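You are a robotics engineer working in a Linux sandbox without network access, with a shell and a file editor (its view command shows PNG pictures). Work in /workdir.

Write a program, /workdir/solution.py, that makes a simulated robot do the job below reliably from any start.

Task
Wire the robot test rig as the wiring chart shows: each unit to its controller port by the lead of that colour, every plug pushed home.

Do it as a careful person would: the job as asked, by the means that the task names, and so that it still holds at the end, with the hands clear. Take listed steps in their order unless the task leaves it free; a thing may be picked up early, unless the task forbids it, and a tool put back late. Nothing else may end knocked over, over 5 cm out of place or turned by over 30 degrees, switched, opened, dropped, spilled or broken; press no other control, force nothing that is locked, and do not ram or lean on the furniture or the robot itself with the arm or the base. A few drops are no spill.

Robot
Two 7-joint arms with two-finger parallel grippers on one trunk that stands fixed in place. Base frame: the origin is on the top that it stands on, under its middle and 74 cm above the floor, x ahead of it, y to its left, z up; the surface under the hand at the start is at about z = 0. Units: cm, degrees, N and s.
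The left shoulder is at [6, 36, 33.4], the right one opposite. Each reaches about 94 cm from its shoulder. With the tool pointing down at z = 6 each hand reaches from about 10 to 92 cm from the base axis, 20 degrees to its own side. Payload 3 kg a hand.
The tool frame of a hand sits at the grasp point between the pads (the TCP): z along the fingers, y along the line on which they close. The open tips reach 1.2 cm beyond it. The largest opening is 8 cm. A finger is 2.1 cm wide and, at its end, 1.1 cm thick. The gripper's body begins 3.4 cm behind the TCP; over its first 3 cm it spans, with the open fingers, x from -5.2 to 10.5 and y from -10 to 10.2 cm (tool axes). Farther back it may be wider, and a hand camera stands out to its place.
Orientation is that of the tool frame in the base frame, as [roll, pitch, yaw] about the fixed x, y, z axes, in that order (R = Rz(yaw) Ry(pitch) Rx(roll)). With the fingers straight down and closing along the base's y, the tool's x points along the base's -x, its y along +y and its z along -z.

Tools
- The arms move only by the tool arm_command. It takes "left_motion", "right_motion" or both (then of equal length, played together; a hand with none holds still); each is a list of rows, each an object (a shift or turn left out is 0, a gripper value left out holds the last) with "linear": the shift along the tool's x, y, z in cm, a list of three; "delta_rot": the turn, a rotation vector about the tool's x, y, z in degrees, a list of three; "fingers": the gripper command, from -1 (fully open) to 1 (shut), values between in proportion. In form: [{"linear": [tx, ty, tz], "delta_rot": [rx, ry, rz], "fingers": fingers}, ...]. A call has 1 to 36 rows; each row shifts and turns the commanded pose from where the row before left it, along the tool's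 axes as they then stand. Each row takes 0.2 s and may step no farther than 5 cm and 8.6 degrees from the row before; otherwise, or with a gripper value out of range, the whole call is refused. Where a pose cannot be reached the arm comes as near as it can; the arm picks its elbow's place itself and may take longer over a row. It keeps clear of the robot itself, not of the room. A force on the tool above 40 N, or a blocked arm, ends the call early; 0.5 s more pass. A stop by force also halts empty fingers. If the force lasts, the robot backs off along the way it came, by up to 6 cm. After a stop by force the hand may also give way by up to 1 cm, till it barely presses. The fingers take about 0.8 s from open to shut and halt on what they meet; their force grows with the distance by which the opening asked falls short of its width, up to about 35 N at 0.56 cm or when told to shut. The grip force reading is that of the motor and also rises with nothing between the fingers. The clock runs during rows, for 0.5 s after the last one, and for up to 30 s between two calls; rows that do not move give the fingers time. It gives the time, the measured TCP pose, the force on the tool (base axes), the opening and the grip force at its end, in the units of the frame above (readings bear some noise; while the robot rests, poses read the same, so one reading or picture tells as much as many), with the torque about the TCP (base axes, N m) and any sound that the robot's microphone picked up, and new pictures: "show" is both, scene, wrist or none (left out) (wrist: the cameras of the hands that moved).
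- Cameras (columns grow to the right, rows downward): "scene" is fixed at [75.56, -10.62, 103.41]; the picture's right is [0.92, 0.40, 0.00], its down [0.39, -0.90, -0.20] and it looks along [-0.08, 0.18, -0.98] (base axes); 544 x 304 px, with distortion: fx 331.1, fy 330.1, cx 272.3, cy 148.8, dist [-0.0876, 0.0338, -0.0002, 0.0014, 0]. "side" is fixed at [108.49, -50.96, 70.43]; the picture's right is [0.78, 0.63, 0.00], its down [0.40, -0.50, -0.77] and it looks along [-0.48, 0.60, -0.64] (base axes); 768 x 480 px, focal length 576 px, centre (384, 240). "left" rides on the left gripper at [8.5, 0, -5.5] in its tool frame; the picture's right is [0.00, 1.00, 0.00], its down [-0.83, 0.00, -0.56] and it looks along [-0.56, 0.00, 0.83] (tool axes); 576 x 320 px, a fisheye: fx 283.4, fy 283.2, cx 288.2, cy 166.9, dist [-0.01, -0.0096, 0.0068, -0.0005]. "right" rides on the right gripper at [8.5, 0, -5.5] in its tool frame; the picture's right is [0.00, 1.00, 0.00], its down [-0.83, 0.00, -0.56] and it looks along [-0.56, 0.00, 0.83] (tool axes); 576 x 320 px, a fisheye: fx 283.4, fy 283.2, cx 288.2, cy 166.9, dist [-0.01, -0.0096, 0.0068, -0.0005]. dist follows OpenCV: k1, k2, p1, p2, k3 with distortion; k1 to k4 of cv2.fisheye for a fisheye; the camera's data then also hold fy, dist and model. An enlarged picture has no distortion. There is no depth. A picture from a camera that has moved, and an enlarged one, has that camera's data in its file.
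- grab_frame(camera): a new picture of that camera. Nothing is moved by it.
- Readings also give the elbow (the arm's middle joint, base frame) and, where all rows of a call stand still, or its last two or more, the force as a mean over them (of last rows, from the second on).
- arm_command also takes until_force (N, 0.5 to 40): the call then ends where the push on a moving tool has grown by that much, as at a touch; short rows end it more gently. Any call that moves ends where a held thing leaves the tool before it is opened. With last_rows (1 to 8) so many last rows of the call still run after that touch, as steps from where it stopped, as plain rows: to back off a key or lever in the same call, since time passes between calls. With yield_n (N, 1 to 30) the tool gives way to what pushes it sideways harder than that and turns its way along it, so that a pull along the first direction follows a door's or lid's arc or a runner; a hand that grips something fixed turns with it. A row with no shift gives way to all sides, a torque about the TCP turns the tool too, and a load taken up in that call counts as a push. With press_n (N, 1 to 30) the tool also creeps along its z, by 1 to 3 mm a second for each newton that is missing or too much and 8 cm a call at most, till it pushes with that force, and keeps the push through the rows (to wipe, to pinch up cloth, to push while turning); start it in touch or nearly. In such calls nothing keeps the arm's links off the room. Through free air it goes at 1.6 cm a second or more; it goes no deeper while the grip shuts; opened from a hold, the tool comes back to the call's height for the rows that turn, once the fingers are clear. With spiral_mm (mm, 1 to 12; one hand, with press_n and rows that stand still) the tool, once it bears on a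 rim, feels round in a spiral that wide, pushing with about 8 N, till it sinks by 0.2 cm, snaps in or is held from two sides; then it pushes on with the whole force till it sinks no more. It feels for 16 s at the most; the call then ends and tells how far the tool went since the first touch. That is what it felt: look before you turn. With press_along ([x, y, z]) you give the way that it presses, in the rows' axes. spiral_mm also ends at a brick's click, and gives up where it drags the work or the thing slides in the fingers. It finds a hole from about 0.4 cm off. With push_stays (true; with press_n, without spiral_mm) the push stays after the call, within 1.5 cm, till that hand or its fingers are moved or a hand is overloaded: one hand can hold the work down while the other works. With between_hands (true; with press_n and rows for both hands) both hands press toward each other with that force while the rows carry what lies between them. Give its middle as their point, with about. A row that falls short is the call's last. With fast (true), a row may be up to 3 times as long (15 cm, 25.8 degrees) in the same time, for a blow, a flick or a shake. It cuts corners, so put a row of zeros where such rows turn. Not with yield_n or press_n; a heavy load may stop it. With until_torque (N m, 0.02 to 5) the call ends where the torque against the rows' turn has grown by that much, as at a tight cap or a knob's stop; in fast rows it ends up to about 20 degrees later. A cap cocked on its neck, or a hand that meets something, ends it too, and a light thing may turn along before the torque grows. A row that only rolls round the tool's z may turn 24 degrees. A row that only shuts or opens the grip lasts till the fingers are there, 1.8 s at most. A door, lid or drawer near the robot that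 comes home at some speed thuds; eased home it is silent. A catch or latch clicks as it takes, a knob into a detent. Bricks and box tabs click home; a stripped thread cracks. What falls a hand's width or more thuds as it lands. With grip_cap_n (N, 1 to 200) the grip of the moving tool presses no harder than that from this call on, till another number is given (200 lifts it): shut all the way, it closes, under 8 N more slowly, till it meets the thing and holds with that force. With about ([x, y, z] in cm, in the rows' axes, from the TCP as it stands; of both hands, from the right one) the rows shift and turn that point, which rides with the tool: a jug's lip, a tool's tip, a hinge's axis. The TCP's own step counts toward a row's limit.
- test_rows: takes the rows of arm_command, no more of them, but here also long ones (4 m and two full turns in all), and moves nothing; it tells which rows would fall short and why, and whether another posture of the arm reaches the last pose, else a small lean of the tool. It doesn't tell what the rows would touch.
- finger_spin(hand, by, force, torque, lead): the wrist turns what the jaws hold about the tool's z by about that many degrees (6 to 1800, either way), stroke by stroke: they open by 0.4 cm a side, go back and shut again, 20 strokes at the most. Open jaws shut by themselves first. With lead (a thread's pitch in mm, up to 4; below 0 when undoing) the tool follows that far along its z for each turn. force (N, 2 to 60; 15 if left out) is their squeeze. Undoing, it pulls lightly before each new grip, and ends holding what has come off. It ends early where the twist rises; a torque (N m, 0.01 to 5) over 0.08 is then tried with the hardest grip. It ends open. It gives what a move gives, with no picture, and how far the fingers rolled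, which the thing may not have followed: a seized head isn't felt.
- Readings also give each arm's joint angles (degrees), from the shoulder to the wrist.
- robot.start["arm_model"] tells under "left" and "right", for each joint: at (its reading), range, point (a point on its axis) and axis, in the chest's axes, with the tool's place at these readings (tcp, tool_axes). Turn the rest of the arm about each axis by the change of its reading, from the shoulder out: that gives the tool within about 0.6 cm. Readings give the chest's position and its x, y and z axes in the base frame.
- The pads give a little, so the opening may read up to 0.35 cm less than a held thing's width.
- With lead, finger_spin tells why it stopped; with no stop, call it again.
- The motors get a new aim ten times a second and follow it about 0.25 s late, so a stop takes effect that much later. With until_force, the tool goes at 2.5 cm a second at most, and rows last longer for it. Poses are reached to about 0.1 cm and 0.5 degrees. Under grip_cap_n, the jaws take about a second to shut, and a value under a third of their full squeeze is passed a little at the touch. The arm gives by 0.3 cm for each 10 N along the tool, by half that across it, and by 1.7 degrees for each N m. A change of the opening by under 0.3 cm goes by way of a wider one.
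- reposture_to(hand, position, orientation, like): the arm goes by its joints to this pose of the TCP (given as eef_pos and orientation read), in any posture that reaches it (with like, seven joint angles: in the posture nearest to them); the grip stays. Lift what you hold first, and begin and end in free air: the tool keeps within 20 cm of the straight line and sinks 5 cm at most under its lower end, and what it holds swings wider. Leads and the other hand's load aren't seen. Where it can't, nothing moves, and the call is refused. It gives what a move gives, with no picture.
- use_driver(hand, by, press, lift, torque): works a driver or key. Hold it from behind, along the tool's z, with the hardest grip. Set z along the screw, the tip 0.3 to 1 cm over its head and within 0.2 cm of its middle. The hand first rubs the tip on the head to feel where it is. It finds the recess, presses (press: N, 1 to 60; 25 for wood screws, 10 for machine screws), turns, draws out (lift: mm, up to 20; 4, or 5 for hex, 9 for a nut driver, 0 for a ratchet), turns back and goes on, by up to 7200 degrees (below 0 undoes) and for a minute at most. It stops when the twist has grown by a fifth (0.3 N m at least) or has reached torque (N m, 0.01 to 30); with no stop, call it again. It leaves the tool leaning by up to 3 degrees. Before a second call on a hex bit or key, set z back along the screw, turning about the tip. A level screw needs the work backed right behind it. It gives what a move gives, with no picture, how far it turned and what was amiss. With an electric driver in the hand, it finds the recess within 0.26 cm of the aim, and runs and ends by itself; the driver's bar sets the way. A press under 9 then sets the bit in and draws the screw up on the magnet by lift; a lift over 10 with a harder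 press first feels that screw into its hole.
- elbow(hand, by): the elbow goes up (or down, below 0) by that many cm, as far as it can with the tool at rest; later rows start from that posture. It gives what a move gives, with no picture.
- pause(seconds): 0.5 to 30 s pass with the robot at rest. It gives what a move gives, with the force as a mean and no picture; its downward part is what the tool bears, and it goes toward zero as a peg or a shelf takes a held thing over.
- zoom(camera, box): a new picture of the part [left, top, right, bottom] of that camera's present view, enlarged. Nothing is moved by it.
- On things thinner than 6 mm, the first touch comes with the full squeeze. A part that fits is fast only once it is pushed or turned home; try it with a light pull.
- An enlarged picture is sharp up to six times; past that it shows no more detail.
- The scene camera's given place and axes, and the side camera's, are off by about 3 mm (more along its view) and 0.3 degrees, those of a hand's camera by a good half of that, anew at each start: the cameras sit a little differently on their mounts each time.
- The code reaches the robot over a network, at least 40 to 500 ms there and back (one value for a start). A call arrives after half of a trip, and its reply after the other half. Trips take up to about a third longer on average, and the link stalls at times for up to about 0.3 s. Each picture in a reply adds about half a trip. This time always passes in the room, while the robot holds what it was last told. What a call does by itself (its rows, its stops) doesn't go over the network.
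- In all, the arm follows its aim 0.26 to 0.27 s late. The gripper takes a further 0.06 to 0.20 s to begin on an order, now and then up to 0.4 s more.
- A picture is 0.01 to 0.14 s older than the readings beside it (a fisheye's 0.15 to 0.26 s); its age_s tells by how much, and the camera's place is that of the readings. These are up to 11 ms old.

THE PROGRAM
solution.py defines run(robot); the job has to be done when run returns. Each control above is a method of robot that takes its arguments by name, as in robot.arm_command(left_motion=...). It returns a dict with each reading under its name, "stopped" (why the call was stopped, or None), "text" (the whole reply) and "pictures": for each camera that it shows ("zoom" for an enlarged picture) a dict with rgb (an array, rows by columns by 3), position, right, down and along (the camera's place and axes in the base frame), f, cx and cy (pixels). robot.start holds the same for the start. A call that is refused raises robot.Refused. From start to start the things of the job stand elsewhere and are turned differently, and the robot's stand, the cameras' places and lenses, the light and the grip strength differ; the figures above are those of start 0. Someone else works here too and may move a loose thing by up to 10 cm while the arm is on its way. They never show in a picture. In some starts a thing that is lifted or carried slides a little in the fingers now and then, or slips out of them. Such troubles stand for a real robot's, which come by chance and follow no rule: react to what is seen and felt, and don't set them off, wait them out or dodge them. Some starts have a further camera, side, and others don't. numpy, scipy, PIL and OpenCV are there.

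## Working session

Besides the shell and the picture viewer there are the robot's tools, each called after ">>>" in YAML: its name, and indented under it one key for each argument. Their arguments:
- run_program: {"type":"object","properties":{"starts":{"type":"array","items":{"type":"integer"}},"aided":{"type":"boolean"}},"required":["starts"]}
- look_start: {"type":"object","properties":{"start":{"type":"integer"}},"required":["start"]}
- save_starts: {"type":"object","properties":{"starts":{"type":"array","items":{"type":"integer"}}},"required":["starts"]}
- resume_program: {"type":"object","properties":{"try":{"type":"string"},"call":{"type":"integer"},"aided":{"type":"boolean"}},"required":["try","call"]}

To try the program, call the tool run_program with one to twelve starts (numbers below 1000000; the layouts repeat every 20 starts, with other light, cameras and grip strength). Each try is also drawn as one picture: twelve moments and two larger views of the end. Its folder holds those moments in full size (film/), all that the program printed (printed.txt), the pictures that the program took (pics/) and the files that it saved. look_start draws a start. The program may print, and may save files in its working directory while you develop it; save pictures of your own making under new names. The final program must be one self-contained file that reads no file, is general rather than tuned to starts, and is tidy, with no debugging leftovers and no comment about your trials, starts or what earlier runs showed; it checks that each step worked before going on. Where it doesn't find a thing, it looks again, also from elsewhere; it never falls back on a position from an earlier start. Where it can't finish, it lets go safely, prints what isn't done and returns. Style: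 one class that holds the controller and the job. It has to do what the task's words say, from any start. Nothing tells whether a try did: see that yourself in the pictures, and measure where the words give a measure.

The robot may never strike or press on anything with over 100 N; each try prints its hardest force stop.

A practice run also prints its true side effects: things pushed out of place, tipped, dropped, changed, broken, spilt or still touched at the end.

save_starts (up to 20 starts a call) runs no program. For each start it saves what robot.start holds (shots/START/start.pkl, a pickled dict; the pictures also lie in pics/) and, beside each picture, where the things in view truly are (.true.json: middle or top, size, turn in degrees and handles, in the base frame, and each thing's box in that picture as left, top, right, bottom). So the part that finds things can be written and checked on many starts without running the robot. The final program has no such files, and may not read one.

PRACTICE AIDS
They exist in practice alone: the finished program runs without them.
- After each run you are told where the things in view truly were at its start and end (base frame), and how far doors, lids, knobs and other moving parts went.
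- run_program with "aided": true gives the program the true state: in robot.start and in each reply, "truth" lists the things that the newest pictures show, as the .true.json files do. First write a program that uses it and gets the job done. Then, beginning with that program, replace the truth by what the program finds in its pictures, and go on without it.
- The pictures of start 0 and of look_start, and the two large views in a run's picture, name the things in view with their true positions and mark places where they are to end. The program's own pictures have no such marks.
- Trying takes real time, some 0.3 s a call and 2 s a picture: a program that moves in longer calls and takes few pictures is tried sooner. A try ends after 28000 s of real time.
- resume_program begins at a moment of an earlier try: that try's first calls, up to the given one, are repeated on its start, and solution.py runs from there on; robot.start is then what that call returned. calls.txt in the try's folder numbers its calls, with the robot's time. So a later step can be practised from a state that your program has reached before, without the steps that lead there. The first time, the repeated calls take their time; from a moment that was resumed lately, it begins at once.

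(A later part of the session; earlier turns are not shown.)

```bash
cd /workdir && cat src/50_handle.py
```

```text
    # ------------------------------------------------------------------ gripping and letting go

    @staticmethod
    def other(hand):
        return HANDS[1 - HANDS.index(hand)]

    def grip_poses(self, hand, places, tilt, along=GRIP_ALONG):
        """The poses that grip what lies on the table so far along each place [x, y, heading]."""
        places = np.atleast_2d(places)
        return np.column_stack([self.around(places, [along], [0])[:, 0], np.full(len(places), GRIP_Z + 0.0145 * tilt),
                                self.unwrap(hand, places[:, 2]), np.full(len(places), tilt)])

    @staticmethod
    def foreign(layers, colour):
        return np.max([layers[other] for other in COLOURS if other != colour], 0)

    def clutter(self, layers, places, along, inner, opening):
        """How much cable (cm2) lies where the fingers would come down and close around each place."""
        taken = np.max(list(layers.values()), 0)
        across = np.arange(inner, opening / 2 + 1.5, CELL)
        points = self.around(places, along + np.arange(-1.5, 1.25, CELL), np.r_[-across, across])
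        return np.clip(2 * self.at(taken, points) - 0.6, 0, 1).sum(-1) * CELL ** 2

    def is_clear(self, layers, colour, plug):
        """Whether a plug can be gripped without another lead's cable."""
        body = self.around(plug, np.arange(0.3, 2.8, CELL), np.arange(-0.4, 0.5, CELL))
        covered = (self.at(self.foreign(layers, colour), body) > 0.6).sum()
        return covered < 8 and self.clutter(layers, plug, GRIP_ALONG, 0.95, PLUG_OPENING) < 0.15

    def look_closely(self, hand, place):
        """Takes the hand over a place on the table and maps what lies around it."""
        pose = self.grip_poses(hand, place, 0, along=0.5)[0] + 12 * RISE
        self.make_way(hand)
        self.move({hand: [pose + 7 * RISE, pose]}, opening=8)
        return self.draw_map([self.zoom(hand, (188, 10, 388, 210))])

    def refind_plug(self, layers, colour, plug):
        """A plug's place in a close map."""
        near = [found for found in self.find_plugs(layers, colour) if np.linalg.norm(found[:2] - plug[:2]) < 2]
        if not near:
            raise Trouble("the plug is no longer there")
        found = min(near, key=lambda found: np.linalg.norm(found[:2] - plug[:2]))
        return found + 0.25 * self.bearing(found[2])

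    def refind_cable(self, layers, colour, place):
        """The place on a cable in a close map that lies beside the given one."""
        own = cv2.GaussianBlur(layers[colour], (0, 0), 1.5)
        offsets = np.arange(-1.8, 1.81, 0.05)
        places = np.column_stack([self.around(place, [0], offsets), np.full(len(offsets), place[2])])
        shown = self.at(own, self.around(places, np.arange(-0.8, 0.9, 0.2), [0])).mean(-1)
        if shown.max() < 0.35:
            raise Trouble("the cable is no longer there")
        return places[np.argmax(shown - 0.15 * abs(offsets))]

    def grip(self, hand, pose, opening, widths):
        """Comes down gently around something and takes hold of it."""
        self.move({hand: pose + 6 * RISE}, opening=opening)
        self.settle_at(hand, pose + 1.8 * RISE)
        for above, step in ((0.4, 0.35), (0.0, 0.1)):
            sink = self.here(hand)[0][2] - pose[2] - above
            touched = self.move({hand: self.pose(hand) - sink * RISE}, step=step, touch=True, until_force=4)
            if touched:
                break
        if self.here(hand)[0][2] > pose[2] + 0.5:
            raise Trouble("the fingers came down on something")
        if touched or self.here(hand)[0][2] < pose[2] - 0.05:
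            self.move({hand: self.pose(hand) + 0.1 * RISE})
        self.shut(hand, widths)

    def shut(self, hand, widths):
        """Shuts the fingers on something whose width has to lie within widths."""
        self.move({hand: self.pose(hand)}, opening=0)
        if not widths[0] < self.reading[hand + "_width"] < widths[1]:
            raise Trouble("the grip missed")

    def carry(self, hand, way):
        """Takes what is held through the waypoints, and gives up where the lead catches."""
        self.move({hand: way}, step=2.5, until_force=5)

    def let_go(self, hand):
        """Opens the fingers a little and draws the hand back along them; wide open if they catch."""
        self.move({hand: self.pose(hand)}, opening=PLUG_OPENING, touch=True)
        pose = self.pose(hand)
        back = np.array([*self.bearing(pose[3])[:2] * np.tan(np.radians(pose[4])), 1, 0, 0])
        top = pose + 3 * back + max(8 - pose[2], 1) * RISE
        way = [pose + back * [1.2, 1.2, 0.6, 0, 0], pose + 3 * back, top]
        if self.move({hand: way}, step=1.5, touch=True, until_force=5):
            self.move({hand: self.pose(hand)}, opening=8, touch=True)
            self.move({hand: top}, step=1.5, touch=True, until_force=8)

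    def set_down(self, hand):
        """Lowers what a hand holds to the table, off the rig; a lead that hangs free is drawn out."""
        def go(x, y, z):
            self.move({hand: [x, y, z, *self.pose(hand)[3:]]}, step=1.0, touch=True, until_force=5)

        x, y, z = self.pose(hand)[:3]
        go(np.clip(x, 9, 27), y, z)
        if z > LEG:
            go(22, y - np.copysign(LEG, y), 3)
        go(*self.pose(hand)[:2], 2.4)

    def recover(self):
        """Lays down whatever a hand holds and takes it up from the table."""
        for hand in HANDS:
            with suppress(Trouble):
                if 0.1 < self.reading[hand + "_width"] < 1.5:
                    self.set_down(hand)
            with suppress(Trouble):
                if self.pose(hand)[2] < 11:
                    self.let_go(hand)

    # ------------------------------------------------------------------ plugging in

    @staticmethod
    def mouth(socket):
        return np.array([0, SOCKET_Y[socket], SOCKET_Z])

    @staticmethod
    def socket_pose(socket, out, tilt):
        return np.array([out + GRIP_ALONG, SOCKET_Y[socket], SOCKET_Z + 0.87, 0, tilt])

    def serves(self, hand, socket, tilt):
        return self.fits(hand, [self.socket_pose(socket, 0.2, tilt), self.socket_pose(socket, 5, tilt)]).all()

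    def nearer_first(self, socket):
        return HANDS[::1 if self.origin[1] + SOCKET_Y[socket] > 0 else -1]

    def inserter(self, plug, socket):
        """The hand and tilt with which a plug can be taken to its socket, or None."""
        for hand in self.nearer_first(socket):
            for tilt in (17, 21):
                pose = self.grip_poses(hand, plug, tilt)[0]
                if self.serves(hand, socket, tilt) and self.fits(hand, pose).all() and abs(pose[3]) < 170:
                    return hand, tilt
        return None

    def insertable(self, plugs, socket):
        """For each place of a plug, whether it could be taken to its socket even if it lay a little off."""
        result = np.zeros(len(plugs), bool)
        for hand in HANDS:
            if self.serves(hand, socket, 21):
                result |= np.all([self.fits(hand, self.grip_poses(hand, plugs + [x, 0, turn * SIDE[hand]], 17))
                                  for x, turn in ((1.5, -15), (-1.5, 0))], 0)
        return result

    def held_plug(self, hand):
        """How the plug sits in the hand: its front from the TCP, in axes that lie level, and its pitch."""
        position, axes = self.here(hand)
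        level = Rotation.from_euler("z", np.arctan2(axes[1, 0], axes[0, 0])).as_matrix()
        view = self.zoom(hand, (228, 200, 348, 320))
        expected = position + level @ [-GRIP_ALONG, 0, -0.95]
        front, pitch, sharpness = self.fit_plug(view, expected, level, (1.0, 0.2, 0.8, 15))
        if sharpness < 0.4:
            raise Trouble("the plug is not seen in the hand")
        return (front - position) @ level * [1, 0, 1], pitch

    def plug_in(self, colour, plug, socket):
        """Takes a plug from the table and pushes it home; tells whether it could be taken."""
        choice = self.inserter(plug, socket)
        if not choice:
            return False
        hand, tilt = choice
        layers = self.look_closely(hand, plug)
        plug = self.refind_plug(layers, colour, plug)
        pose = self.grip_poses(hand, plug, tilt)[0]
        if not (self.is_clear(layers, colour, plug) and self.fits(hand, pose).all()):
            return False
        self.grip(hand, pose, PLUG_OPENING, PLUG_WIDTHS)
        raised = pose + (CARRY_Z - pose[2]) * RISE
        before = self.socket_pose(socket, 4.5, tilt)
        above = before + (CARRY_Z - before[2]) * RISE
        midway = (raised + 2 * above) / 3
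        midway[0] = 8
        self.carry(hand, [raised, midway, above, before + RISE])
        self.push_home(hand, colour, socket)
        return True

    def push_home(self, hand, colour, socket):
        """Aims the held plug at its socket, presses until it snaps in and lets go."""
        for force in PRESS_FORCES:
            offset, pitch = self.held_plug(hand)
            pose = self.pose(hand)
            tilt = np.clip(pose[4] - pitch, 15, 30) if abs(pitch) > 4 else max(pose[4], 16)
            offset = Rotation.from_euler("y", tilt - pose[4], degrees=True).apply(offset)
            home = np.array([*(self.mouth(socket) - offset), 0, tilt])
            self.settle_at(hand, home + (PIN[colour] + 0.6) * OUT)
            if self.press(hand, socket, force, spiral_mm=4) and self.is_fast(hand):
                self.plugged.add(socket)
                self.let_go(hand)
                return
            position, axes = self.here(hand)
            if (position + axes @ FINGER_CORNER)[0] < 0.1:
                # The fingertips met the rig before the plug was home.
                self.let_go(hand)
                if self.seat(colour, socket, self.gap(colour, socket)):
                    return
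                break
            self.move({hand: self.pose(hand) + 2.5 * OUT}, step=0.3)
            self.move({hand: home + 4.5 * OUT + 0.6 * RISE})
        raise Trouble("the plug did not go in")

    def press(self, hand, socket, force, **options):
        """Presses the held plug into the socket before it; tells whether it was heard to snap in."""
        position, axes = self.here(hand)
        self.move({hand: self.pose(hand)}, touch=True, press_n=force, press_along=(-axes[0]).tolist(),
                  about=((self.mouth(socket) - position) @ axes).tolist(), **options)
        return "snap" in self.reading["text"]

    def is_fast(self, hand):
        """Whether the held plug withstands a light pull."""
        self.move({hand: self.pose(hand) + 0.4 * OUT}, step=0.04, touch=True, until_force=3)
        return "force on the tool changed" in (self.reading["stopped"] or "")

    def gap(self, colour, socket):
        """How far a plug stands out of its socket, or None if it is not seen there from any side."""
        mouth = self.mouth(socket)
        hand = self.nearer_first(socket)[0]
        self.make_way(hand)
        ground = self.grid([1.5, mouth[1], 0], [1, 0, 0], np.arange(0, 3, 0.2), [0, 1, 0], np.arange(-4, 4, 0.2))
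        for heading in (0, 30, -30):
            pose = [*(mouth + [1.3, 0, 10.2] + 1.7 * self.bearing(heading)), heading, 0]
            self.move({hand: pose}, opening=8, settle=2)
            view = self.zoom(hand, (228, 110, 348, 230))
            front, _, sharpness = self.fit_plug(view, mouth + [0.5, 0, 0], np.eye(3), (0.9, 0.2, 0.03, 3))
            body = self.grid(front + 0.6 * UP, [1, 0, 0], np.arange(0.5, 2.4, 0.1),
                             [0, 1, 0], np.arange(-0.3, 0.4, 0.1))
            tint = self.hue(self.sample(view, body)) - np.median(self.hue(self.sample(view, ground)), (0, 1))
            share = self.colour_shares(tint)[colour].mean()
            if sharpness > 0.55 and share > 0.5:
                return front[0]
        return None

    def seat(self, colour, socket, gap):
        """Grips a plug that stands out of its socket by gap and pushes it on; tells whether it is home."""
        hand = self.nearer_first(socket)[0]
        self.make_way(hand)
        self.plugged.discard(socket)
        for force in PRESS_FORCES:
            if gap is None:
                return False
            pose = self.socket_pose(socket, max(gap, 0) + 0.1, 17 if self.serves(hand, socket, 17) else 21)
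            self.move({hand: pose + 9 * RISE})
            self.grip(hand, pose, PLUG_OPENING, PLUG_WIDTHS)
            self.press(hand, socket, force, settle=10)
            fast = self.is_fast(hand)
            self.let_go(hand)
            gap = self.gap(colour, socket)
            if fast and gap is not None and gap < 0.2:
                self.plugged.add(socket)
                return True
        return False
```

```bash
cd /workdir && cat src/55_lay.py src/60_job.py src/70_run.py
```

```text
    # ------------------------------------------------------------------ laying a lead out
    # A plan is its cost, about the centimetres by which it falls short of the ideal, and the
    # arguments for lay. Without a plan the cost is infinite.

    @staticmethod
    def room(layer):
        """How far each place on the map is from anything in a layer."""
        return distance_transform_edt(layer < 0.5) * CELL

    def space(self, room, plugs):
        return self.at(room, self.around(plugs, [0.7, 2.7], [0])).min(-1)

    def bend(self, cable):
        """Where a loose lead's bend lies, also if its course is not seen that far."""
        if len(cable) > BEND:
            return cable[BEND, :2]
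        return self.around(cable[0], [LEG], [0])[0]

    @staticmethod
    def strain(bends, socket):
        """How far a lead's bend has to move when one plug goes to this socket."""
        return abs(np.linalg.norm(bends[..., :2] - [0, SOCKET_Y[socket]], axis=-1) - LEG)

    def grips(self, layers, colour, cable, indices, costs):
        """For each hand and way round, the best of these places on a course: (cost, hand, index, pose)."""
        costs, indices = costs[indices < len(cable)], indices[indices < len(cable)]
        if not len(indices):
            return
        places = cable[indices]
        crowd = self.clutter(layers, places, 0, 0.55, CABLE_OPENING)
        crowd += 0.3 * (self.at(layers[colour], self.around(places, [-0.8, -0.4, 0, 0.4, 0.8], [0])) < 0.4).sum(-1)
        crowd[indices < 8] = 0 if self.is_clear(layers, colour, cable[0]) else 5
        overhang = np.maximum(places[:, 0] - TABLE_EDGE + 0.5, 0)
        costs = costs + 40 * crowd + 20 * overhang + self.chance.uniform(0, 0.5, len(costs))
        for hand in HANDS:
            for flip in (0, 180):
                poses = self.grip_poses(hand, places + [0, 0, flip], 0, 0)
                total = np.where(self.fits(hand, poses), costs + 0.005 * abs(poses[:, 3]), np.inf)
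                if total.min() < np.inf:
                    yield total.min(), hand, indices[total.argmin()], poses[total.argmin()]

    def laying_way(self, start, end, heading, hanging, trailing):
        """Waypoints that lift a lead by what hangs, then draw what trails out along heading to end."""
        ahead = np.r_[self.bearing(heading), 0, 0]
        behind = end - 1.1 * trailing * ahead
        lifted = start + (hanging + 3) * RISE
        lifted[0] -= np.clip(start[0] - 23, 0, hanging / 2)
        return np.array([start + 3 * RISE, lifted, behind + (hanging + 3) * RISE, behind + (trailing + 2) * RISE,
                         behind + 0.62 * trailing * (ahead + RISE) + 2 * RISE, end + 2 * RISE, end + 0.9 * RISE])

    def lay(self, hand, colour, cable, index, way):
        """Grips a lead at a place on its course, takes it through the waypoints and lets go."""
        pose = way[0] - 3 * RISE
        layers = self.look_closely(hand, pose[[0, 1, 3]])
        if index < 8:
            plug = self.refind_plug(layers, colour, cable[0])
            pose[:2] = self.around(plug, [index / 2], [0])[0]
            pose[3] += self.wrap(plug[2] - cable[0, 2])
            self.grip(hand, pose, PLUG_OPENING, PLUG_WIDTHS)
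        else:
            pose[:2] = self.refind_cable(layers, colour, cable[index])[:2]
            self.grip(hand, pose, CABLE_OPENING, CABLE_WIDTHS)
        self.carry(hand, way[:-1])
        self.move({hand: way[-1]}, step=0.5, touch=True, until_force=4)
        self.let_go(hand)

    def layouts(self, layers, colour):
        """Places [x, y, heading] for a lead's bend: how crowded it would lie, and how ill for its sockets.

        The bend is to lie before one socket, and both plugs free on the table before the other:
        then one plug can be put in while the second stays where it is.
        """
        room = self.room(self.foreign(layers, colour))
        parts = []
        for side, (first, second) in ((-1, self.wiring[colour]), (1, self.wiring[colour][::-1])):
            bends = np.stack(np.meshgrid(np.arange(17, 27, 1.5), np.arange(-36, 36.1, 1.5),
                                         side * np.arange(50, 96, 15.0)), -1).reshape(-1, 3)
            bends[:, :2] += self.chance.uniform(-0.7, 0.7, 2)
            crowding, misfit = np.maximum(3 - self.at(room, bends), 0), self.strain(bends, first)
            for socket, across in ((first, side * HALF_SPREAD), (second, -side * HALF_SPREAD)):
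                plugs = np.column_stack([self.around(bends, [-LEG], [across])[:, 0], bends[:, 2]])
                crowding += (3 * np.maximum(4.5 - self.space(room, plugs), 0) + 0.4 * np.maximum(16 - plugs[:, 0], 0)
                             + 5 * np.maximum(plugs[:, 0] - 27, 0) + np.maximum(abs(plugs[:, 1]) - 37, 0))
                misfit += (15 * ~self.insertable(plugs, socket)
                           + 0.6 * np.maximum(np.hypot(plugs[:, 0], plugs[:, 1] - SOCKET_Y[first]) - 29, 0))
            parts.append((bends, crowding, misfit))
        return map(np.concatenate, zip(*parts))

    def can_lay(self, hand, bends, turn):
        """Whether a hand that is turned so far from a lead's axis can draw it out to each of the bends."""
        ends = self.grip_poses(hand, bends + [0, 0, turn], 0, 0)
        behind = np.column_stack([self.around(bends, [-1.1 * LEG], [0])[:, 0], ends[:, 2:] + [LEG + 3, 0, 0]])
        return self.fits(hand, ends) & self.fits(hand, behind)

    def plan_layout(self, layers, colour, cable):
        """Plans to lift a loose lead by its bend and to lay it along the rig.

        Where only the other hand could lay it well, the lead is laid within that hand's reach.
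        """
        goals, crowding, misfit = self.layouts(layers, colour)
        costs = {}
        for hand in HANDS:
            other = self.other(hand)
            ideal = np.min(crowding + misfit, initial=np.inf,
                           where=self.can_lay(other, goals, 90) | self.can_lay(other, goals, -90))
            shared = self.fits(other, self.grip_poses(other, goals * [1, 1, 0] + [4, 0, 90 * SIDE[other]], 0, 0))
            costs[hand] = crowding + np.minimum(misfit, np.where(shared, ideal + 8 + 0.05 * misfit, np.inf))
        # Held farther from its apex, a lead hangs lopsided, and its lower plug can land off the table.
        offsets = np.arange(-5, 6)
        tails = (cable[0, :2] + cable[-1, :2]) / 2 if len(cable) > 64 else cable[0, :2]
        best = (np.inf, None)
        for cost, hand, index, start in self.grips(layers, colour, cable, BEND + offsets, 0.12 * offsets ** 2):
            turn = self.wrap(start[3] - np.degrees(np.arctan2(*(cable[index, :2] - tails)[::-1])))
            turn = np.copysign(np.clip(abs(turn), 45, 135), turn)
            total = np.where(self.can_lay(hand, goals, turn), cost + costs[hand], np.inf)
            if cost < 14 and total.min() < best[0]:
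                goal = goals[total.argmin()]
                end = self.grip_poses(hand, goal + [0, 0, turn], 0, 0)[0]
                best = (total.min(), (hand, colour, cable, index, self.laying_way(start, end, goal[2], LEG + 0.5, LEG)))
        return best

    def plan_move(self, layers, colour, cable, goals, costs, grip_cost, lift):
        """Plans to grip a lead near one plug and to take that plug to the best of the goals.

        grip_cost is the cost for each centimetre between the plug and the grip. With lift, the
        plug is carried; without, it slides over the table.
        """
        indices = np.r_[3, 10:36]
        turns = self.wrap(goals[:, 2] - cable[0, 2])
        best = (np.inf, None)
        for cost, hand, index, start in self.grips(layers, colour, cable, indices, grip_cost * indices / 2):
            offset = complex(*(cable[index, :2] - cable[0, :2])) * np.exp(1j * np.radians(turns))
            ends = np.tile(start, (len(goals), 1))
            ends[:, :2] = goals[:, :2] + np.column_stack([offset.real, offset.imag])
            ends[:, 3] += turns
            total = np.where(self.fits(hand, ends) & (ends[:, 0] < TABLE_EDGE - 2), cost + costs, np.inf)
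            if total.min() < best[0]:
                hanging = min(index / 2 + 1, 10) if lift else 1.5
                end, goal = ends[total.argmin()], goals[total.argmin()]
                way = self.laying_way(start, end, goal[2], hanging, max(hanging - 2, 0))
                best = (total.min(), (hand, colour, cable, index, way))
        return best

    def plan_pull(self, layers, colour, cable):
        """Plans to slide a loose lead to where its bend lies free and within reach."""
        shifts = np.stack(np.meshgrid(np.arange(-16, 11, 1.0), np.arange(-12, 13, 2.0), [0.0]), -1).reshape(-1, 3)
        goals, bends = cable[0] + shifts, self.bend(cable) + shifts[:, :2]
        travel = np.linalg.norm(shifts, axis=1)
        costs = (0.2 * travel + 3 * np.maximum(5 - travel, 0) + np.maximum(abs(bends[:, 1]) - 36, 0)
                 + 2 * np.maximum(bends[:, 0] - 22, 0) + np.maximum(17 - bends[:, 0], 0)
                 + 2 * np.maximum(3 - self.at(self.room(self.foreign(layers, colour)), bends), 0)
                 + 10 * np.maximum(3 - goals[:, 0], 0) + 10 * np.maximum(goals[:, 0] - 27, 0))
        return self.plan_move(layers, colour, cable, goals, costs, -0.5, False)

    def plug_costs(self, layers, colour, cable, goals, socket):
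        """How ill a plug would lie at each of the goals for being taken to its socket."""
        cells = np.round((cable[:30, 1::-1] - MAP_CORNER[::-1]) / CELL).astype(np.int32)
        rest = cv2.polylines(layers[colour].copy(), [cells], False, 0.0, 15)
        space = self.space(self.room(np.maximum(self.foreign(layers, colour), rest)), goals)
        travel = np.linalg.norm(goals[:, :2] - cable[0, :2], axis=1)
        return (8 * np.maximum(3.8 - space, 0) + np.maximum(6.5 - space, 0) + 40 * ~self.insertable(goals, socket)
                + 0.2 * travel + 2 * np.maximum(3 - travel, 0) + 0.4 * np.maximum(15 - goals[:, 0], 0)
                + 10 * np.maximum(goals[:, 0] - 27, 0))

    def plan_swing(self, layers, colour, cable, socket):
        """Plans to swing one leg of a loose lead about the bend, till its plug lies free."""
        turns = np.arange(-20, 50, 2.0) * (1 if socket == self.wiring[colour][0] else -1)
        bend = self.bend(cable)
        legs = complex(*(cable[0, :2] - bend)) * np.exp(1j * np.radians(turns))
        goals = np.column_stack([bend[0] + legs.real, bend[1] + legs.imag, cable[0, 2] + turns])
        costs = self.plug_costs(layers, colour, cable, goals, socket)
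        return self.plan_move(layers, colour, cable, goals, costs, 0.3, False)

    def plan_shift(self, layers, colour, cable, socket, anchor):
        """Plans to lay a lead's loose plug free and within reach, while the other stays seated at anchor."""
        goals = np.stack(np.meshgrid(np.arange(6.0, 27), np.arange(-40.0, 41), [-20.0, 0.0, 20.0]), -1).reshape(-1, 3)
        goals[:, :2] += self.chance.uniform(-0.5, 0.5, 2)
        goals = goals[abs(np.linalg.norm(goals[:, :2] - anchor, axis=1) - 21) < 11]
        costs = 0.1 * abs(goals[:, 2]) + 0.4 * abs(goals[:, 1] - SOCKET_Y[socket])
        # Left alone, the lead lies as two straight legs that meet away from the rig.
        toward = anchor - goals[:, :2]
        spread = np.arccos(np.linalg.norm(toward, axis=1) / (2 * LEG)) * (1 if socket == self.wiring[colour][1] else -1)
        goals[:, 2] += np.degrees(np.arctan2(toward[:, 1], toward[:, 0]) + spread)
        costs += self.plug_costs(layers, colour, cable, goals, socket)
        cost, plan = self.plan_move(layers, colour, cable, goals, costs, 1.2, True)
        if plan:
            index, way = plan[3:]
            self.keep_slack(way[1:], np.array([PLUG_LENGTH, anchor[1], SOCKET_Z]), CABLE_LENGTH - index / 2 - 0.5)
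        return cost, plan

    @staticmethod
    def keep_slack(way, anchor, length):
        """Draws waypoints toward an anchor where they are farther from it than length."""
        offsets = way[:, :2] - anchor[:2]
        allowed = np.sqrt(length ** 2 - (way[:, 2] - anchor[2]) ** 2)
        way[:, :2] = anchor[:2] + offsets * np.minimum(allowed / np.linalg.norm(offsets, axis=1), 1)[:, None]

    # ------------------------------------------------------------------ the job

    def open_sockets(self, colour):
        return [socket for socket in self.wiring[colour] if socket not in self.plugged]

    def courses(self, layers, colour):
        """A lead's course from each of its loose plugs that is in sight."""
        plugs = self.find_plugs(layers, colour)[:len(self.open_sockets(colour))]
        return [self.trace(layers, colour, plug) for plug in plugs]

    def crossings(self, layers, colour, cable):
        """Roughly how often other loose leads lie over a lead."""
        above = [layers[other] for other in COLOURS if other != colour and self.open_sockets(other)]
        points = self.around(cable[2:], np.arange(0, 0.5, CELL), [0])
        hidden = self.at(np.max(above + [0 * layers[colour]], 0), points) - self.at(layers[colour], points)
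        return np.clip(2 * hidden, 0, 1).sum() * CELL / 0.4

    def next_lead(self, layers, colours):
        """The lead that lies on top and can best be laid out."""
        def cost(colour):
            cables = self.courses(layers, colour)
            if not cables:
                return 60 + 3 * self.rounds[colour]
            cable = max(cables, key=len)
            laying = self.plan_layout(layers, colour, cable)[0] if len(self.open_sockets(colour)) == 2 else -10
            return min(laying, 30) + 12 * min(self.crossings(layers, colour, cable), 2) + 3 * self.rounds[colour]
        return min(colours, key=cost)

    def ends(self, colour, cables):
        """The two courses of a loose lead with their sockets, in the order in which they go in.

        The ends keep their sides, so that the lead is not twisted, and the plug on the side to
        which the bend points goes first.
        """
        ends = list(zip(sorted(cables, key=lambda cable: cable[0, 2] - cable[-1, 2]), self.wiring[colour]))
        return ends[::-1] if sum(self.bearing(cable[0, 2])[1] for cable in cables) > 0 else ends

    def is_laid_out(self, colour, ends):
        """Whether a loose lead lies fit for its first plug to go in; the less is asked the longer it takes."""
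        (first, socket), (second, other) = ends
        possible = (self.inserter(first[0], socket) and abs(self.wrap(first[0, 2])) < 135
                    and self.strain(self.bend(first), socket) < 2 + 2 * self.rounds[colour])
        orderly = self.inserter(second[0], other) and abs(self.wrap(first[0, 2] - second[0, 2])) < 70
        return possible and (orderly or self.rounds[colour] > 5)

    def begin_lead(self, layers, colour):
        """Puts in the first plug of a loose lead; gives a plan instead where it has to be moved first."""
        cables = self.courses(layers, colour)
        ends = self.ends(colour, cables)
        if len(ends) == 2 and self.is_laid_out(colour, ends):
            crowded = [(cable, socket) for cable, socket in ends if not self.is_clear(layers, colour, cable[0])]
            first, socket = ends[0]
            if self.is_clear(layers, colour, first[0]) and self.plug_in(colour, first[0], socket):
                return None
            cost, plan = min((self.plan_swing(layers, colour, *end) for end in crowded or ends), key=itemgetter(0))
            if cost < 16 and self.rounds[colour] % 4:
                return plan
        cables = cables or [self.stretch(layers, colour, np.zeros(2))]
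        cost, plan = self.plan_layout(layers, colour, max(cables, key=len))
        if not plan:
            cost, plan = min((self.plan_pull(layers, colour, cable) for cable in cables), key=itemgetter(0))
        if not plan:
            raise Trouble(f"the {colour} lead cannot be gripped")
        return plan

    def finish_lead(self, layers, colour, socket):
        """Puts in the second plug of a lead; gives a plan instead where it has to be moved first."""
        cables = self.courses(layers, colour)
        if cables and self.is_clear(layers, colour, cables[0][0]) and self.plug_in(colour, cables[0][0], socket):
            return None
        anchor = np.array([0, SOCKET_Y[sum(self.wiring[colour]) - socket]])
        cable = cables[0] if cables else self.stretch(layers, colour, anchor)
        _, plan = self.plan_shift(layers, colour, cable, socket, anchor)
        if not plan:
            raise Trouble(f"the {colour} lead cannot be gripped")
        return plan

    def adopt(self, layers, colour):
        """Pushes home a plug that is seen to stand in its socket but is not yet known to be fast."""
        for socket in self.open_sockets(colour):
            front = self.around([0, SOCKET_Y[socket], 0], np.arange(0.2, 3, CELL), np.arange(-2, 2.05, CELL))
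            if self.at(layers[colour], front).mean() > 0.02 and self.seat(colour, socket, self.gap(colour, socket)):
                return True
        return False

    def all_home(self):
        """Looks at every plug once more, and pushes on those that stand out farther than the rest."""
        colours = {socket: colour for colour, sockets in self.wiring.items() for socket in sockets}
        gaps = {socket: self.gap(colours[socket], socket) for socket in sorted(colours)}
        self.plugged = {socket for socket in gaps if gaps[socket] is not None}
        if len(self.plugged) < len(gaps):
            return False
        allowed = min(np.median(list(gaps.values())), 0.05) + 0.1
        return all([self.seat(colours[socket], socket, gap) for socket, gap in gaps.items() if gap > allowed])

    def advance(self, attempt):
        """Looks at the table anew and does the next step on one lead."""
        layers = self.survey(attempt)
        colours = [colour for colour in COLOURS if self.open_sockets(colour)]
        if self.lead not in colours or self.rounds[self.lead] % 7 == 0:
            self.lead = self.next_lead(layers, colours)
        self.rounds[self.lead] += 1
        if self.adopt(layers, self.lead):
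            return
        sockets = self.open_sockets(self.lead)
        if len(sockets) == 2:
            plan = self.begin_lead(layers, self.lead)
        else:
            plan = self.finish_lead(layers, self.lead, sockets[0])
        if plan:
            self.lay(*plan)

    def wire(self):
        """Works through the leads until all plugs are seen to be home, or the rounds are used up."""
        setbacks = 0
        for _ in range(MOST_ROUNDS):
            try:
                if len(self.plugged) < len(SOCKET_Y):
                    self.advance(setbacks)
                elif self.all_home():
                    return
                setbacks = 0
            except Trouble:
                setbacks += 1
                self.recover()

    def withdraw(self):
        """Takes both hands up and clear of the rig."""
        self.recover()
        with suppress(Trouble):
            self.move({hand: [self.pose(hand) + max(20 - self.pose(hand)[2], 0) * RISE, self.rest(hand)]
                       for hand in HANDS}, opening=8)

    def report(self):
        missing = [f"the {colour} lead's plug in {SOCKET_NAMES[socket]}"
                   for colour in self.wiring for socket in self.open_sockets(colour)]
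        print("Not done: " + ", ".join(missing) if missing else "All twelve plugs are home.")

    def run(self):
        try:
            self.find_rig()
            self.read_chart()
        except Trouble as trouble:
            print(f"Nothing is wired: {trouble}.")
            return
        try:
            self.wire()
        finally:
            self.withdraw()
            self.report()


def run(robot):
    RigWiring(robot).run()
```

```bash
cd /workdir && cat src/40_leads.py src/dev.py src/x2.py build.sh
```

```text
    # ------------------------------------------------------------------ the leads on the table

    @staticmethod
    def colour_shares(tint):
        """For each lead colour, how fully each pixel has it; tint is its hue less the table's."""
        def distance(colour, least, most):
            hue = np.array(HUES[colour], np.float32)
            amount = np.clip(tint[..., :2] @ hue / (hue @ hue), least, most)
            return np.linalg.norm(tint[..., :2] - amount[..., None] * hue, axis=-1)

        plain = distance("white", -0.3, 1.1)
        distances = {colour: distance(colour, 0.85, 2.0) for colour in COLOURS if colour != "white"}
        nearest = np.min(list(distances.values()), 0)
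        share = np.clip(0.5 + 1.5 * (plain - nearest) / (plain + nearest), 0, 1) * (tint[..., 2] > -1.4)
        shares = {colour: share * (distances[colour] == nearest) for colour in distances}
        pale = (plain < 0.15) & (tint[..., 2] > -0.7)
        shares["white"] = np.clip(tint[..., 0] / HUES["white"][0] * 2 - 0.5, 0, 1) * pale
        return shares

    def draw_map(self, views):
        """For each colour, where on the table the views show it; each place from its nearest view."""
        points = self.grid([*MAP_CORNER, 0.45], [CELL, 0, 0], np.arange(MAP_SHAPE[0]),
                           [0, CELL, 0], np.arange(MAP_SHAPE[1]))
        layers = {colour: np.zeros(MAP_SHAPE, np.float32) for colour in COLOURS}
        nearest = np.full(MAP_SHAPE, np.inf)
        for view in views:
            rgb = self.sample(view, points)
            seen = cv2.erode(rgb.any(-1).astype(np.uint8), np.ones((3, 3))) > 0
            table = seen & (points[..., 0] < TABLE_EDGE)
            tint = self.hue(rgb)
            tint -= np.median(tint[table], 0)
            shares = self.colour_shares(tint)
            coloured = cv2.dilate(sum(shares[colour] for colour in COLOURS if colour != "white"), np.ones((3, 3)))
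            # White is told from glare on the table by being bluer and lighter than its surroundings.
            shares["white"] = 1 - coloured
            for measure, least, span in ((tint[..., 0], 0.08, 0.1), (np.log(rgb[..., 2] + 8), 0.03, 0.1)):
                measure = np.where(table & (coloured < 0.3), measure - np.median(measure[table]), 0)
                local = cv2.medianBlur(np.clip(128 + 100 * measure, 0, 255).astype(np.uint8), 45) / 100 - 1.28
                shares["white"] *= np.clip((measure - local - least) / span, 0, 1)
            distance = np.linalg.norm(points - view["eye"], axis=-1)
            better = seen & (distance < nearest)
            nearest[better] = distance[better]
            for colour, share in shares.items():
                layers[colour][better] = share[better]
        return layers

    @staticmethod
    def at(layer, points):
        cells = np.moveaxis((points[..., :2] - MAP_CORNER) / CELL, -1, 0)
        return map_coordinates(layer, cells, order=1)

    @staticmethod
    def around(places, along, across):
        """The points that lie so far along and across each of the places [x, y, heading]."""
        places = np.asarray(places, float)
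        ahead = np.exp(1j * np.radians(places[..., 2:3]))
        points = places[..., 0:1] + 1j * places[..., 1:2] + ahead * np.add.outer(along, 1j * np.array(across)).ravel()
        return np.stack([points.real, points.imag], -1)

    def find_plugs(self, layers, colour):
        """The places [x, y, heading] of the loose plugs of a colour, the clearest first."""
        own = cv2.GaussianBlur(layers[colour], (0, 0), 0.8)
        shown = np.maximum(own, 0.45 * cv2.dilate(self.foreign(layers, colour), np.ones((3, 3))))

        def likeness(places):
            def mean(layer, along, across):
                return self.at(layer, self.around(places, along, across)).mean(-1)
            body = np.arange(0.15, 2.5, 0.2)
            tail = np.min([mean(shown, [s], np.array([-0.2, -0.1, 0, 0.1, 0.2]) * (s - 3)) for s in (4.2, 5.0)], 0)
            inside = (1.5 * mean(shown, body, [-0.52, -0.4, 0, 0.4, 0.52])
                      + 0.3 * mean(shown, np.arange(2.7, 4.2, 0.2), [-0.1, 0.1]))
            outside = (0.35 * mean(own, body, [-0.8, 0.8]) + 0.35 * mean(own, [-0.2, -0.4], [-0.5, -0.2, 0.2, 0.5])
                       + 0.3 * mean(own, [3.1, 3.4, 3.7], [-0.6, 0.6]))
            return (inside - outside - 0.5 * np.maximum(1 - 8 * tail, 0)) / 1.8

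        thick = cv2.filter2D(own, -1, self.ring(0, 0.65, CELL))
        thick[int(TABLE_EDGE / CELL):] = 0
        plugs = []
        for cell in np.argwhere((thick == maximum_filter(thick, 9)) & (thick > 0.5))[:200]:
            x, y = MAP_CORNER + cell * CELL
            places = np.array([[x - s * np.cos(a), y - s * np.sin(a), np.degrees(a)]
                               for a in np.radians(np.arange(-180, 180, 10)) for s in (0.65, 1.25, 1.85)])
            scores = likeness(places)
            if scores.max() > 0.45:
                place = places[scores.argmax()]
                simplex = place + np.vstack([np.zeros(3), np.diag([0.2, 0.2, 6])])
                fit = minimize(lambda p: -likeness(p), place, method="Nelder-Mead",
                               options={"initial_simplex": simplex, "xatol": 0.05, "fatol": 0.002})
                plugs.append((-fit.fun, fit.x))
        found = []
        for score, place in sorted(plugs, key=itemgetter(0), reverse=True):
            middle = self.around(place, [1.25], [0])
            seated = place[0] < 0.6 and any(np.linalg.norm(middle - [0, SOCKET_Y[socket]]) < 2.2
                                            for socket in self.plugged)
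            apart = all(np.linalg.norm(middle - self.around(other, [1.25], [0])) > 1.1 for other in found)
            if score > 0.6 and apart and not seated:
                found.append(place)
        return found

    def trace(self, layers, colour, plug):
        """Follows a plug's cable: places [x, y, heading] every half centimetre from the plug's front."""
        own = cv2.GaussianBlur(layers[colour], (0, 0), 1.2)
        shown = np.maximum(own, 0.4 * cv2.dilate(self.foreign(layers, colour), np.ones((3, 3))))
        turns = np.arange(-21, 22, 3.5)
        paths = np.column_stack([self.around(plug, np.arange(0, 3.6, 0.5), [0]), np.full(8, plug[2])])[None]
        scores = np.zeros(1)
        for _ in range(int(CABLE_LENGTH * 2)):
            ends = paths[:, None, -1] + np.outer(turns, [0, 0, 1])
            steps = self.around(ends, [0.25, 0.5], [0])
            ends[..., :2] = steps[..., 1, :]
            totals = (scores[:, None] + self.at(shown, steps).mean(-1) - 0.25 * (turns / 15) ** 2).ravel()
            order = np.argsort(-totals)
            ends = ends.reshape(-1, 3)
            _, first = np.unique(np.round(ends[order] / [0.15, 0.15, 7]), axis=0, return_index=True)
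            keep = order[np.sort(first)[:150]]
            paths, scores = np.concatenate([paths[keep // len(turns)], ends[keep, None]], 1), totals[keep]
        support = np.cumsum(self.at(shown, paths[0]) - 0.3)
        return paths[0][:max(support.argmax() + 1, 8)]

    def stretch(self, layers, colour, anchor):
        """The course of a lead whose plugs are hidden, from its visible end farther from anchor."""
        own = cv2.GaussianBlur(layers[colour], (0, 0), 2.0)
        own[:int(6 / CELL)] = own[int((TABLE_EDGE - 1) / CELL):] = 0
        seed = MAP_CORNER + CELL * np.array(np.unravel_index(own.argmax(), own.shape))
        places = np.array([[*seed, heading] for heading in range(0, 180, 10)])
        place = places[self.at(own, self.around(places, np.arange(-2, 2.1, 0.5), [0])).sum(-1).argmax()]
        courses = []
        for _ in range(3):
            place = place + [0, 0, 180]
            courses.append(self.trace(layers, colour, place - 3.5 * self.bearing(place[2])))
            place = courses[-1][-1]
        if len(courses[-1]) < 20:
            raise Trouble(f"the {colour} lead is not in sight")
        return max(courses[1:], key=lambda course: np.linalg.norm(course[0, :2] - anchor))

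    def survey(self, attempt=0):
        """Maps the table with both hands' cameras; from another place at each attempt."""
        x, y = ((19, 20), (15, 23), (21, 17), (16, 30))[attempt % 4]
        poses = {hand: [x, y * SIDE[hand], 30, 0, -12] for hand in HANDS}
        for hand in HANDS:
            if SIDE[hand] * self.pose(hand)[1] < 10:
                self.move({hand: poses[hand]}, opening=8)
        self.move(poses, opening=8, settle=2)
        for hand in HANDS:
            self.raise_elbow(hand)
        return self.draw_map([self.zoom(hand, (125, 0, 451, 240)) for hand in HANDS])

    def fit_plug(self, view, front, axes, spans):
        """The place and pitch of a plug near front, by its edges; its cable runs along axes' x.

        spans tells how far to search along, across and above it (cm) and in pitch (degrees).
        Gives the plug's front, its pitch and how well the edges show.
        """
        image = cv2.GaussianBlur(np.log(view["rgb"].astype(np.float32) + 12), (0, 0), 1.2)
        eye = (view["eye"] - front) @ axes
        roll = np.arctan2(eye[1], eye[2])
        rims = ((0.0, 0.65, np.linspace(-45, 45, 19)), (2.5, 0.65, np.r_[-130:-79:7, 81:131:7]),
                (3.6, 0.28, np.r_[-130:-79:25, 80:131:25]))
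        edges = [(s, r, a) for s, r, angles in rims for a in angles]
        edges += [(s, 0.4 - 0.15 * (s - 2.8), a) for s in np.linspace(3.25, 3.55, 3) for a in (-90, 90)]
        s, radius, angle = np.transpose(edges)
        outward = np.column_stack([0 * s, np.sin(np.radians(angle) + roll), np.cos(np.radians(angle) + roll)])
        model = np.outer(s, [1, 0, 0]) + radius[:, None] * outward
        normals = (self.project(view, front + (model + 0.01 * outward) @ axes.T)
                   - self.project(view, front + model @ axes.T))
        normals /= np.linalg.norm(normals, axis=1, keepdims=True)

        def sharpness(trials, width):
            pitch = Rotation.from_euler("y", trials[:, 3:], degrees=True).as_matrix()
            points = trials[:, None, :3] + [1.5, 0, 0] + (model - [1.5, 0, 0]) @ pitch.transpose(0, 2, 1)
            pixels = self.project(view, front + points @ axes.T)
            inner, outer = (cv2.remap(image, (pixels + side * normals).astype(np.float32), None, cv2.INTER_LINEAR)
                            for side in (-width, width))
            return np.tanh(np.linalg.norm(outer - inner, axis=-1) / 0.5).mean(1)

        scale = view["f"] / np.linalg.norm(eye)
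        best, spans = np.zeros((1, 4)), np.array(spans, float)
        for shrink, count, keep in ((1, 30000, 40), (0.15, 20000, 20), (0.05, 10000, 5), (0.02, 5000, 1)):
            seeds = best[self.chance.integers(len(best), size=count)]
            trials = seeds + self.chance.uniform(-1, 1, (count, 4)) * spans * shrink
            scores = sharpness(trials, max(1.5, 0.05 * scale * shrink ** 0.5))
            best = trials[np.argsort(-scores)[:keep]]
        shift, pitch = best[0, :3], best[0, 3]
        shift = shift + 1.5 * np.array([1 - np.cos(np.radians(pitch)), 0, np.sin(np.radians(pitch))])
        return front + axes @ shift, pitch, scores.max()


# ---- dev logging
import pickle, time, traceback
LOG = open('log.txt', 'w')
np.set_printoptions(precision=2, suppress=True, linewidth=200)
def say(*a): print(*a, file=LOG, flush=True)
class Spy:
    def __init__(s, r): s._r = r; s.start = r.start; s.Refused = r.Refused; s.n = 0; s.job = None; s.truth = r.start.get('truth'); s.views = {}
    def __getattr__(s, name):
        f = getattr(s._r, name)
        def call(**k):
            s.n += 1
            try: out = f(**k)
            except s.Refused as e:
                say(f'#{s.n} {name} REFUSED {e}'); raise
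            j = s.job
            if out.get('truth'): s.truth = out['truth']
            if name in ('zoom', 'grab_frame'):
                s.views[s.n] = dict(hand=k['camera'], truth=out.get('truth'), origin=j.origin.copy(), axes=j.axes.copy(), mount={h: m.copy() for h, m in j.mount.items()}, frames={h: j.measured_frame(h) for h in HANDS}, by=[f.name for f in traceback.extract_stack()[-5:-1]], plugged=set(j.plugged))
                pickle.dump(s.views, open('views.pkl', 'wb'))
                say(f'#{s.n} {name} {k}')
            elif name == 'test_rows': pass
            else:
                t = f'#{s.n} t={out["time_s"]:.0f}'
                for h in HANDS:
                    if h + '_motion' in k or k.get('hand') == h:
                        p, R = j.to_rig((np.array(out[h + '_eef_pos']), Rotation.from_euler('xyz', out[h + '_orientation'], degrees=True).as_matrix()))
                        e = Rotation.from_matrix(R).as_euler('ZYX', degrees=True)
                        t += f' {h[0]}{len(k.get(h + "_motion", []))} {np.array([*p, *e[:2]])} err{np.array(out[h + "_eef_pos"]) - j.aim[h][0]} F{out[h + "_force"]} w{out[h + "_width"]}'
                        if QS: t += f' q{np.round(out[h + "_joint angles"]).astype(int)} el{np.round(out[h + "_elbow"]).astype(int)}'
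                o = {a: b for a, b in k.items() if 'motion' not in a}
                o.pop('press_along', None)
                if 'press_n' in k:
                    h = 'left' if 'left_motion' in k else 'right'
                    p, R = j.to_rig((np.array(out[h + '_eef_pos']), Rotation.from_euler('xyz', out[h + '_orientation'], degrees=True).as_matrix()))
                    say('pressed', np.round([(p + R @ FINGER_CORNER)[0], 0], 2), 'snap' in out['text'])
                say(t, o or '', 'STOP ' + out['stopped'].split(';')[0][11:] if out['stopped'] else '', *[x for x in out['text'].split('\n') if 'heard' in x or 'first touch' in x])
            return out
        return call
QS = False
def make(robot):
    spy = Spy(robot); job = RigWiring(spy); spy.job = job
    return spy, job
PAL = dict(red=(0,0,220), yellow=(0,200,230), green=(0,170,0), blue=(230,80,0), purple=(170,0,150), white=(255,255,255))
NSAVE = [0]
def save(j, L, cable=(), way=()):
    im = np.full(MAP_SHAPE + (3,), 90, np.float32)
    for c in L: im += L[c][..., None] * (np.array(PAL[c]) - im)
    im = im.astype(np.uint8)
    px = lambda p: tuple(((np.array(p[:2]) - MAP_CORNER) / CELL)[::-1].round().astype(int).tolist())
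    for p in cable: cv2.circle(im, px(p), 0, (0, 0, 0), -1)
    if len(cable): cv2.circle(im, px(cable[0]), 9, (255, 255, 0), 2)
    for a, b in zip(way[:-1], way[1:]): cv2.line(im, px(a), px(b), (255, 128, 255), 1)
    if len(way): cv2.circle(im, px(way[-1]), 4, (255, 128, 255), -1)
    for i, y in enumerate(SOCKET_Y): cv2.circle(im, px([0, y]), 4, (0, 255, 0) if i in j.plugged else (0, 0, 0), -1)
    NSAVE[0] += 1
    cv2.putText(im, f'{NSAVE[0]} #{j.robot.n}', (5, 30), 0, 1, (255, 0, 255), 2)
    cv2.imwrite(f'map{NSAVE[0]:02d}.png', im[:360, 60:980])
    pickle.dump(dict(layers={c: (v * 255).astype(np.uint8) for c, v in L.items()}, plugged=set(j.plugged), origin=j.origin, axes=j.axes, mount=j.mount, wiring=j.wiring), open(f'map{NSAVE[0]:02d}.pkl', 'wb'))

import sys
def hook(name, before=None, after=None):
    f = getattr(RigWiring, name)
    def g(self, *a, **k):
        caller = sys._getframe(1).f_code.co_name
        if before: before(self, caller, *a)
        r = f(self, *a, **k)
        if after: after(self, caller, r, *a)
        return r
    setattr(RigWiring, name, g)
LAST = {}
def _begin(j, caller, L, c, *s):
    cs = j.courses(L, c); LAST['L'] = L
    say('==', c, *(['second', s[0]] if s else []), *[x[0] for x in cs]); save(j, L, *cs[:1])
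hook('begin_lead', _begin); hook('finish_lead', _begin)
for nm in ('layout', 'pull', 'swing', 'shift'):
    hook('plan_' + nm, after=lambda j, caller, r, L, c, *a, nm=nm: say('cost' if caller == 'cost' else 'note SHIFT', nm, c if caller == 'cost' else '', round(min(r[0], 999), 1)))
def _lay(j, caller, h, c, cable, i, way):
    say('note SHIFT', h, i / 2, way[-1][[0, 1, 3]]); NSAVE[0] -= 1; save(j, LAST['L'], cable, way)
hook('lay', _lay)
hook('held_plug', after=lambda j, caller, r, h: say('held', r[0], round(r[1], 1)))
hook('fit_plug', after=lambda j, caller, r, *a: LAST.update(sharp=r[2]))
hook('gap', after=lambda j, caller, r, c, s: say('note', s, c[0], r if r is None else round(r, 2), round(LAST['sharp'], 2)))
hook('seat', after=lambda j, caller, r, *a: say('TROUBLE seat', caller, *a, r))
hook('recover', lambda j, caller: caller == 'wire' and say('TROUBLE', sys.exc_info()[1]))
hook('all_home', after=lambda j, caller, r: save(j, j.survey()))

def run(robot):
    spy, j = make(robot)
    try:
        j.run()
    except Exception:
        say(traceback.format_exc()); print(traceback.format_exc()[-300:])
    print('plugged', len(j.plugged), 'maps', NSAVE[0])
#!/bin/bash
# ./build.sh [devfile...]
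cd /workdir
cat src/[0-9]*.py > solution.py
for f in "$@"; do cat src/$f >> solution.py; done
python3 -m py_compile solution.py && wc -l solution.py
```

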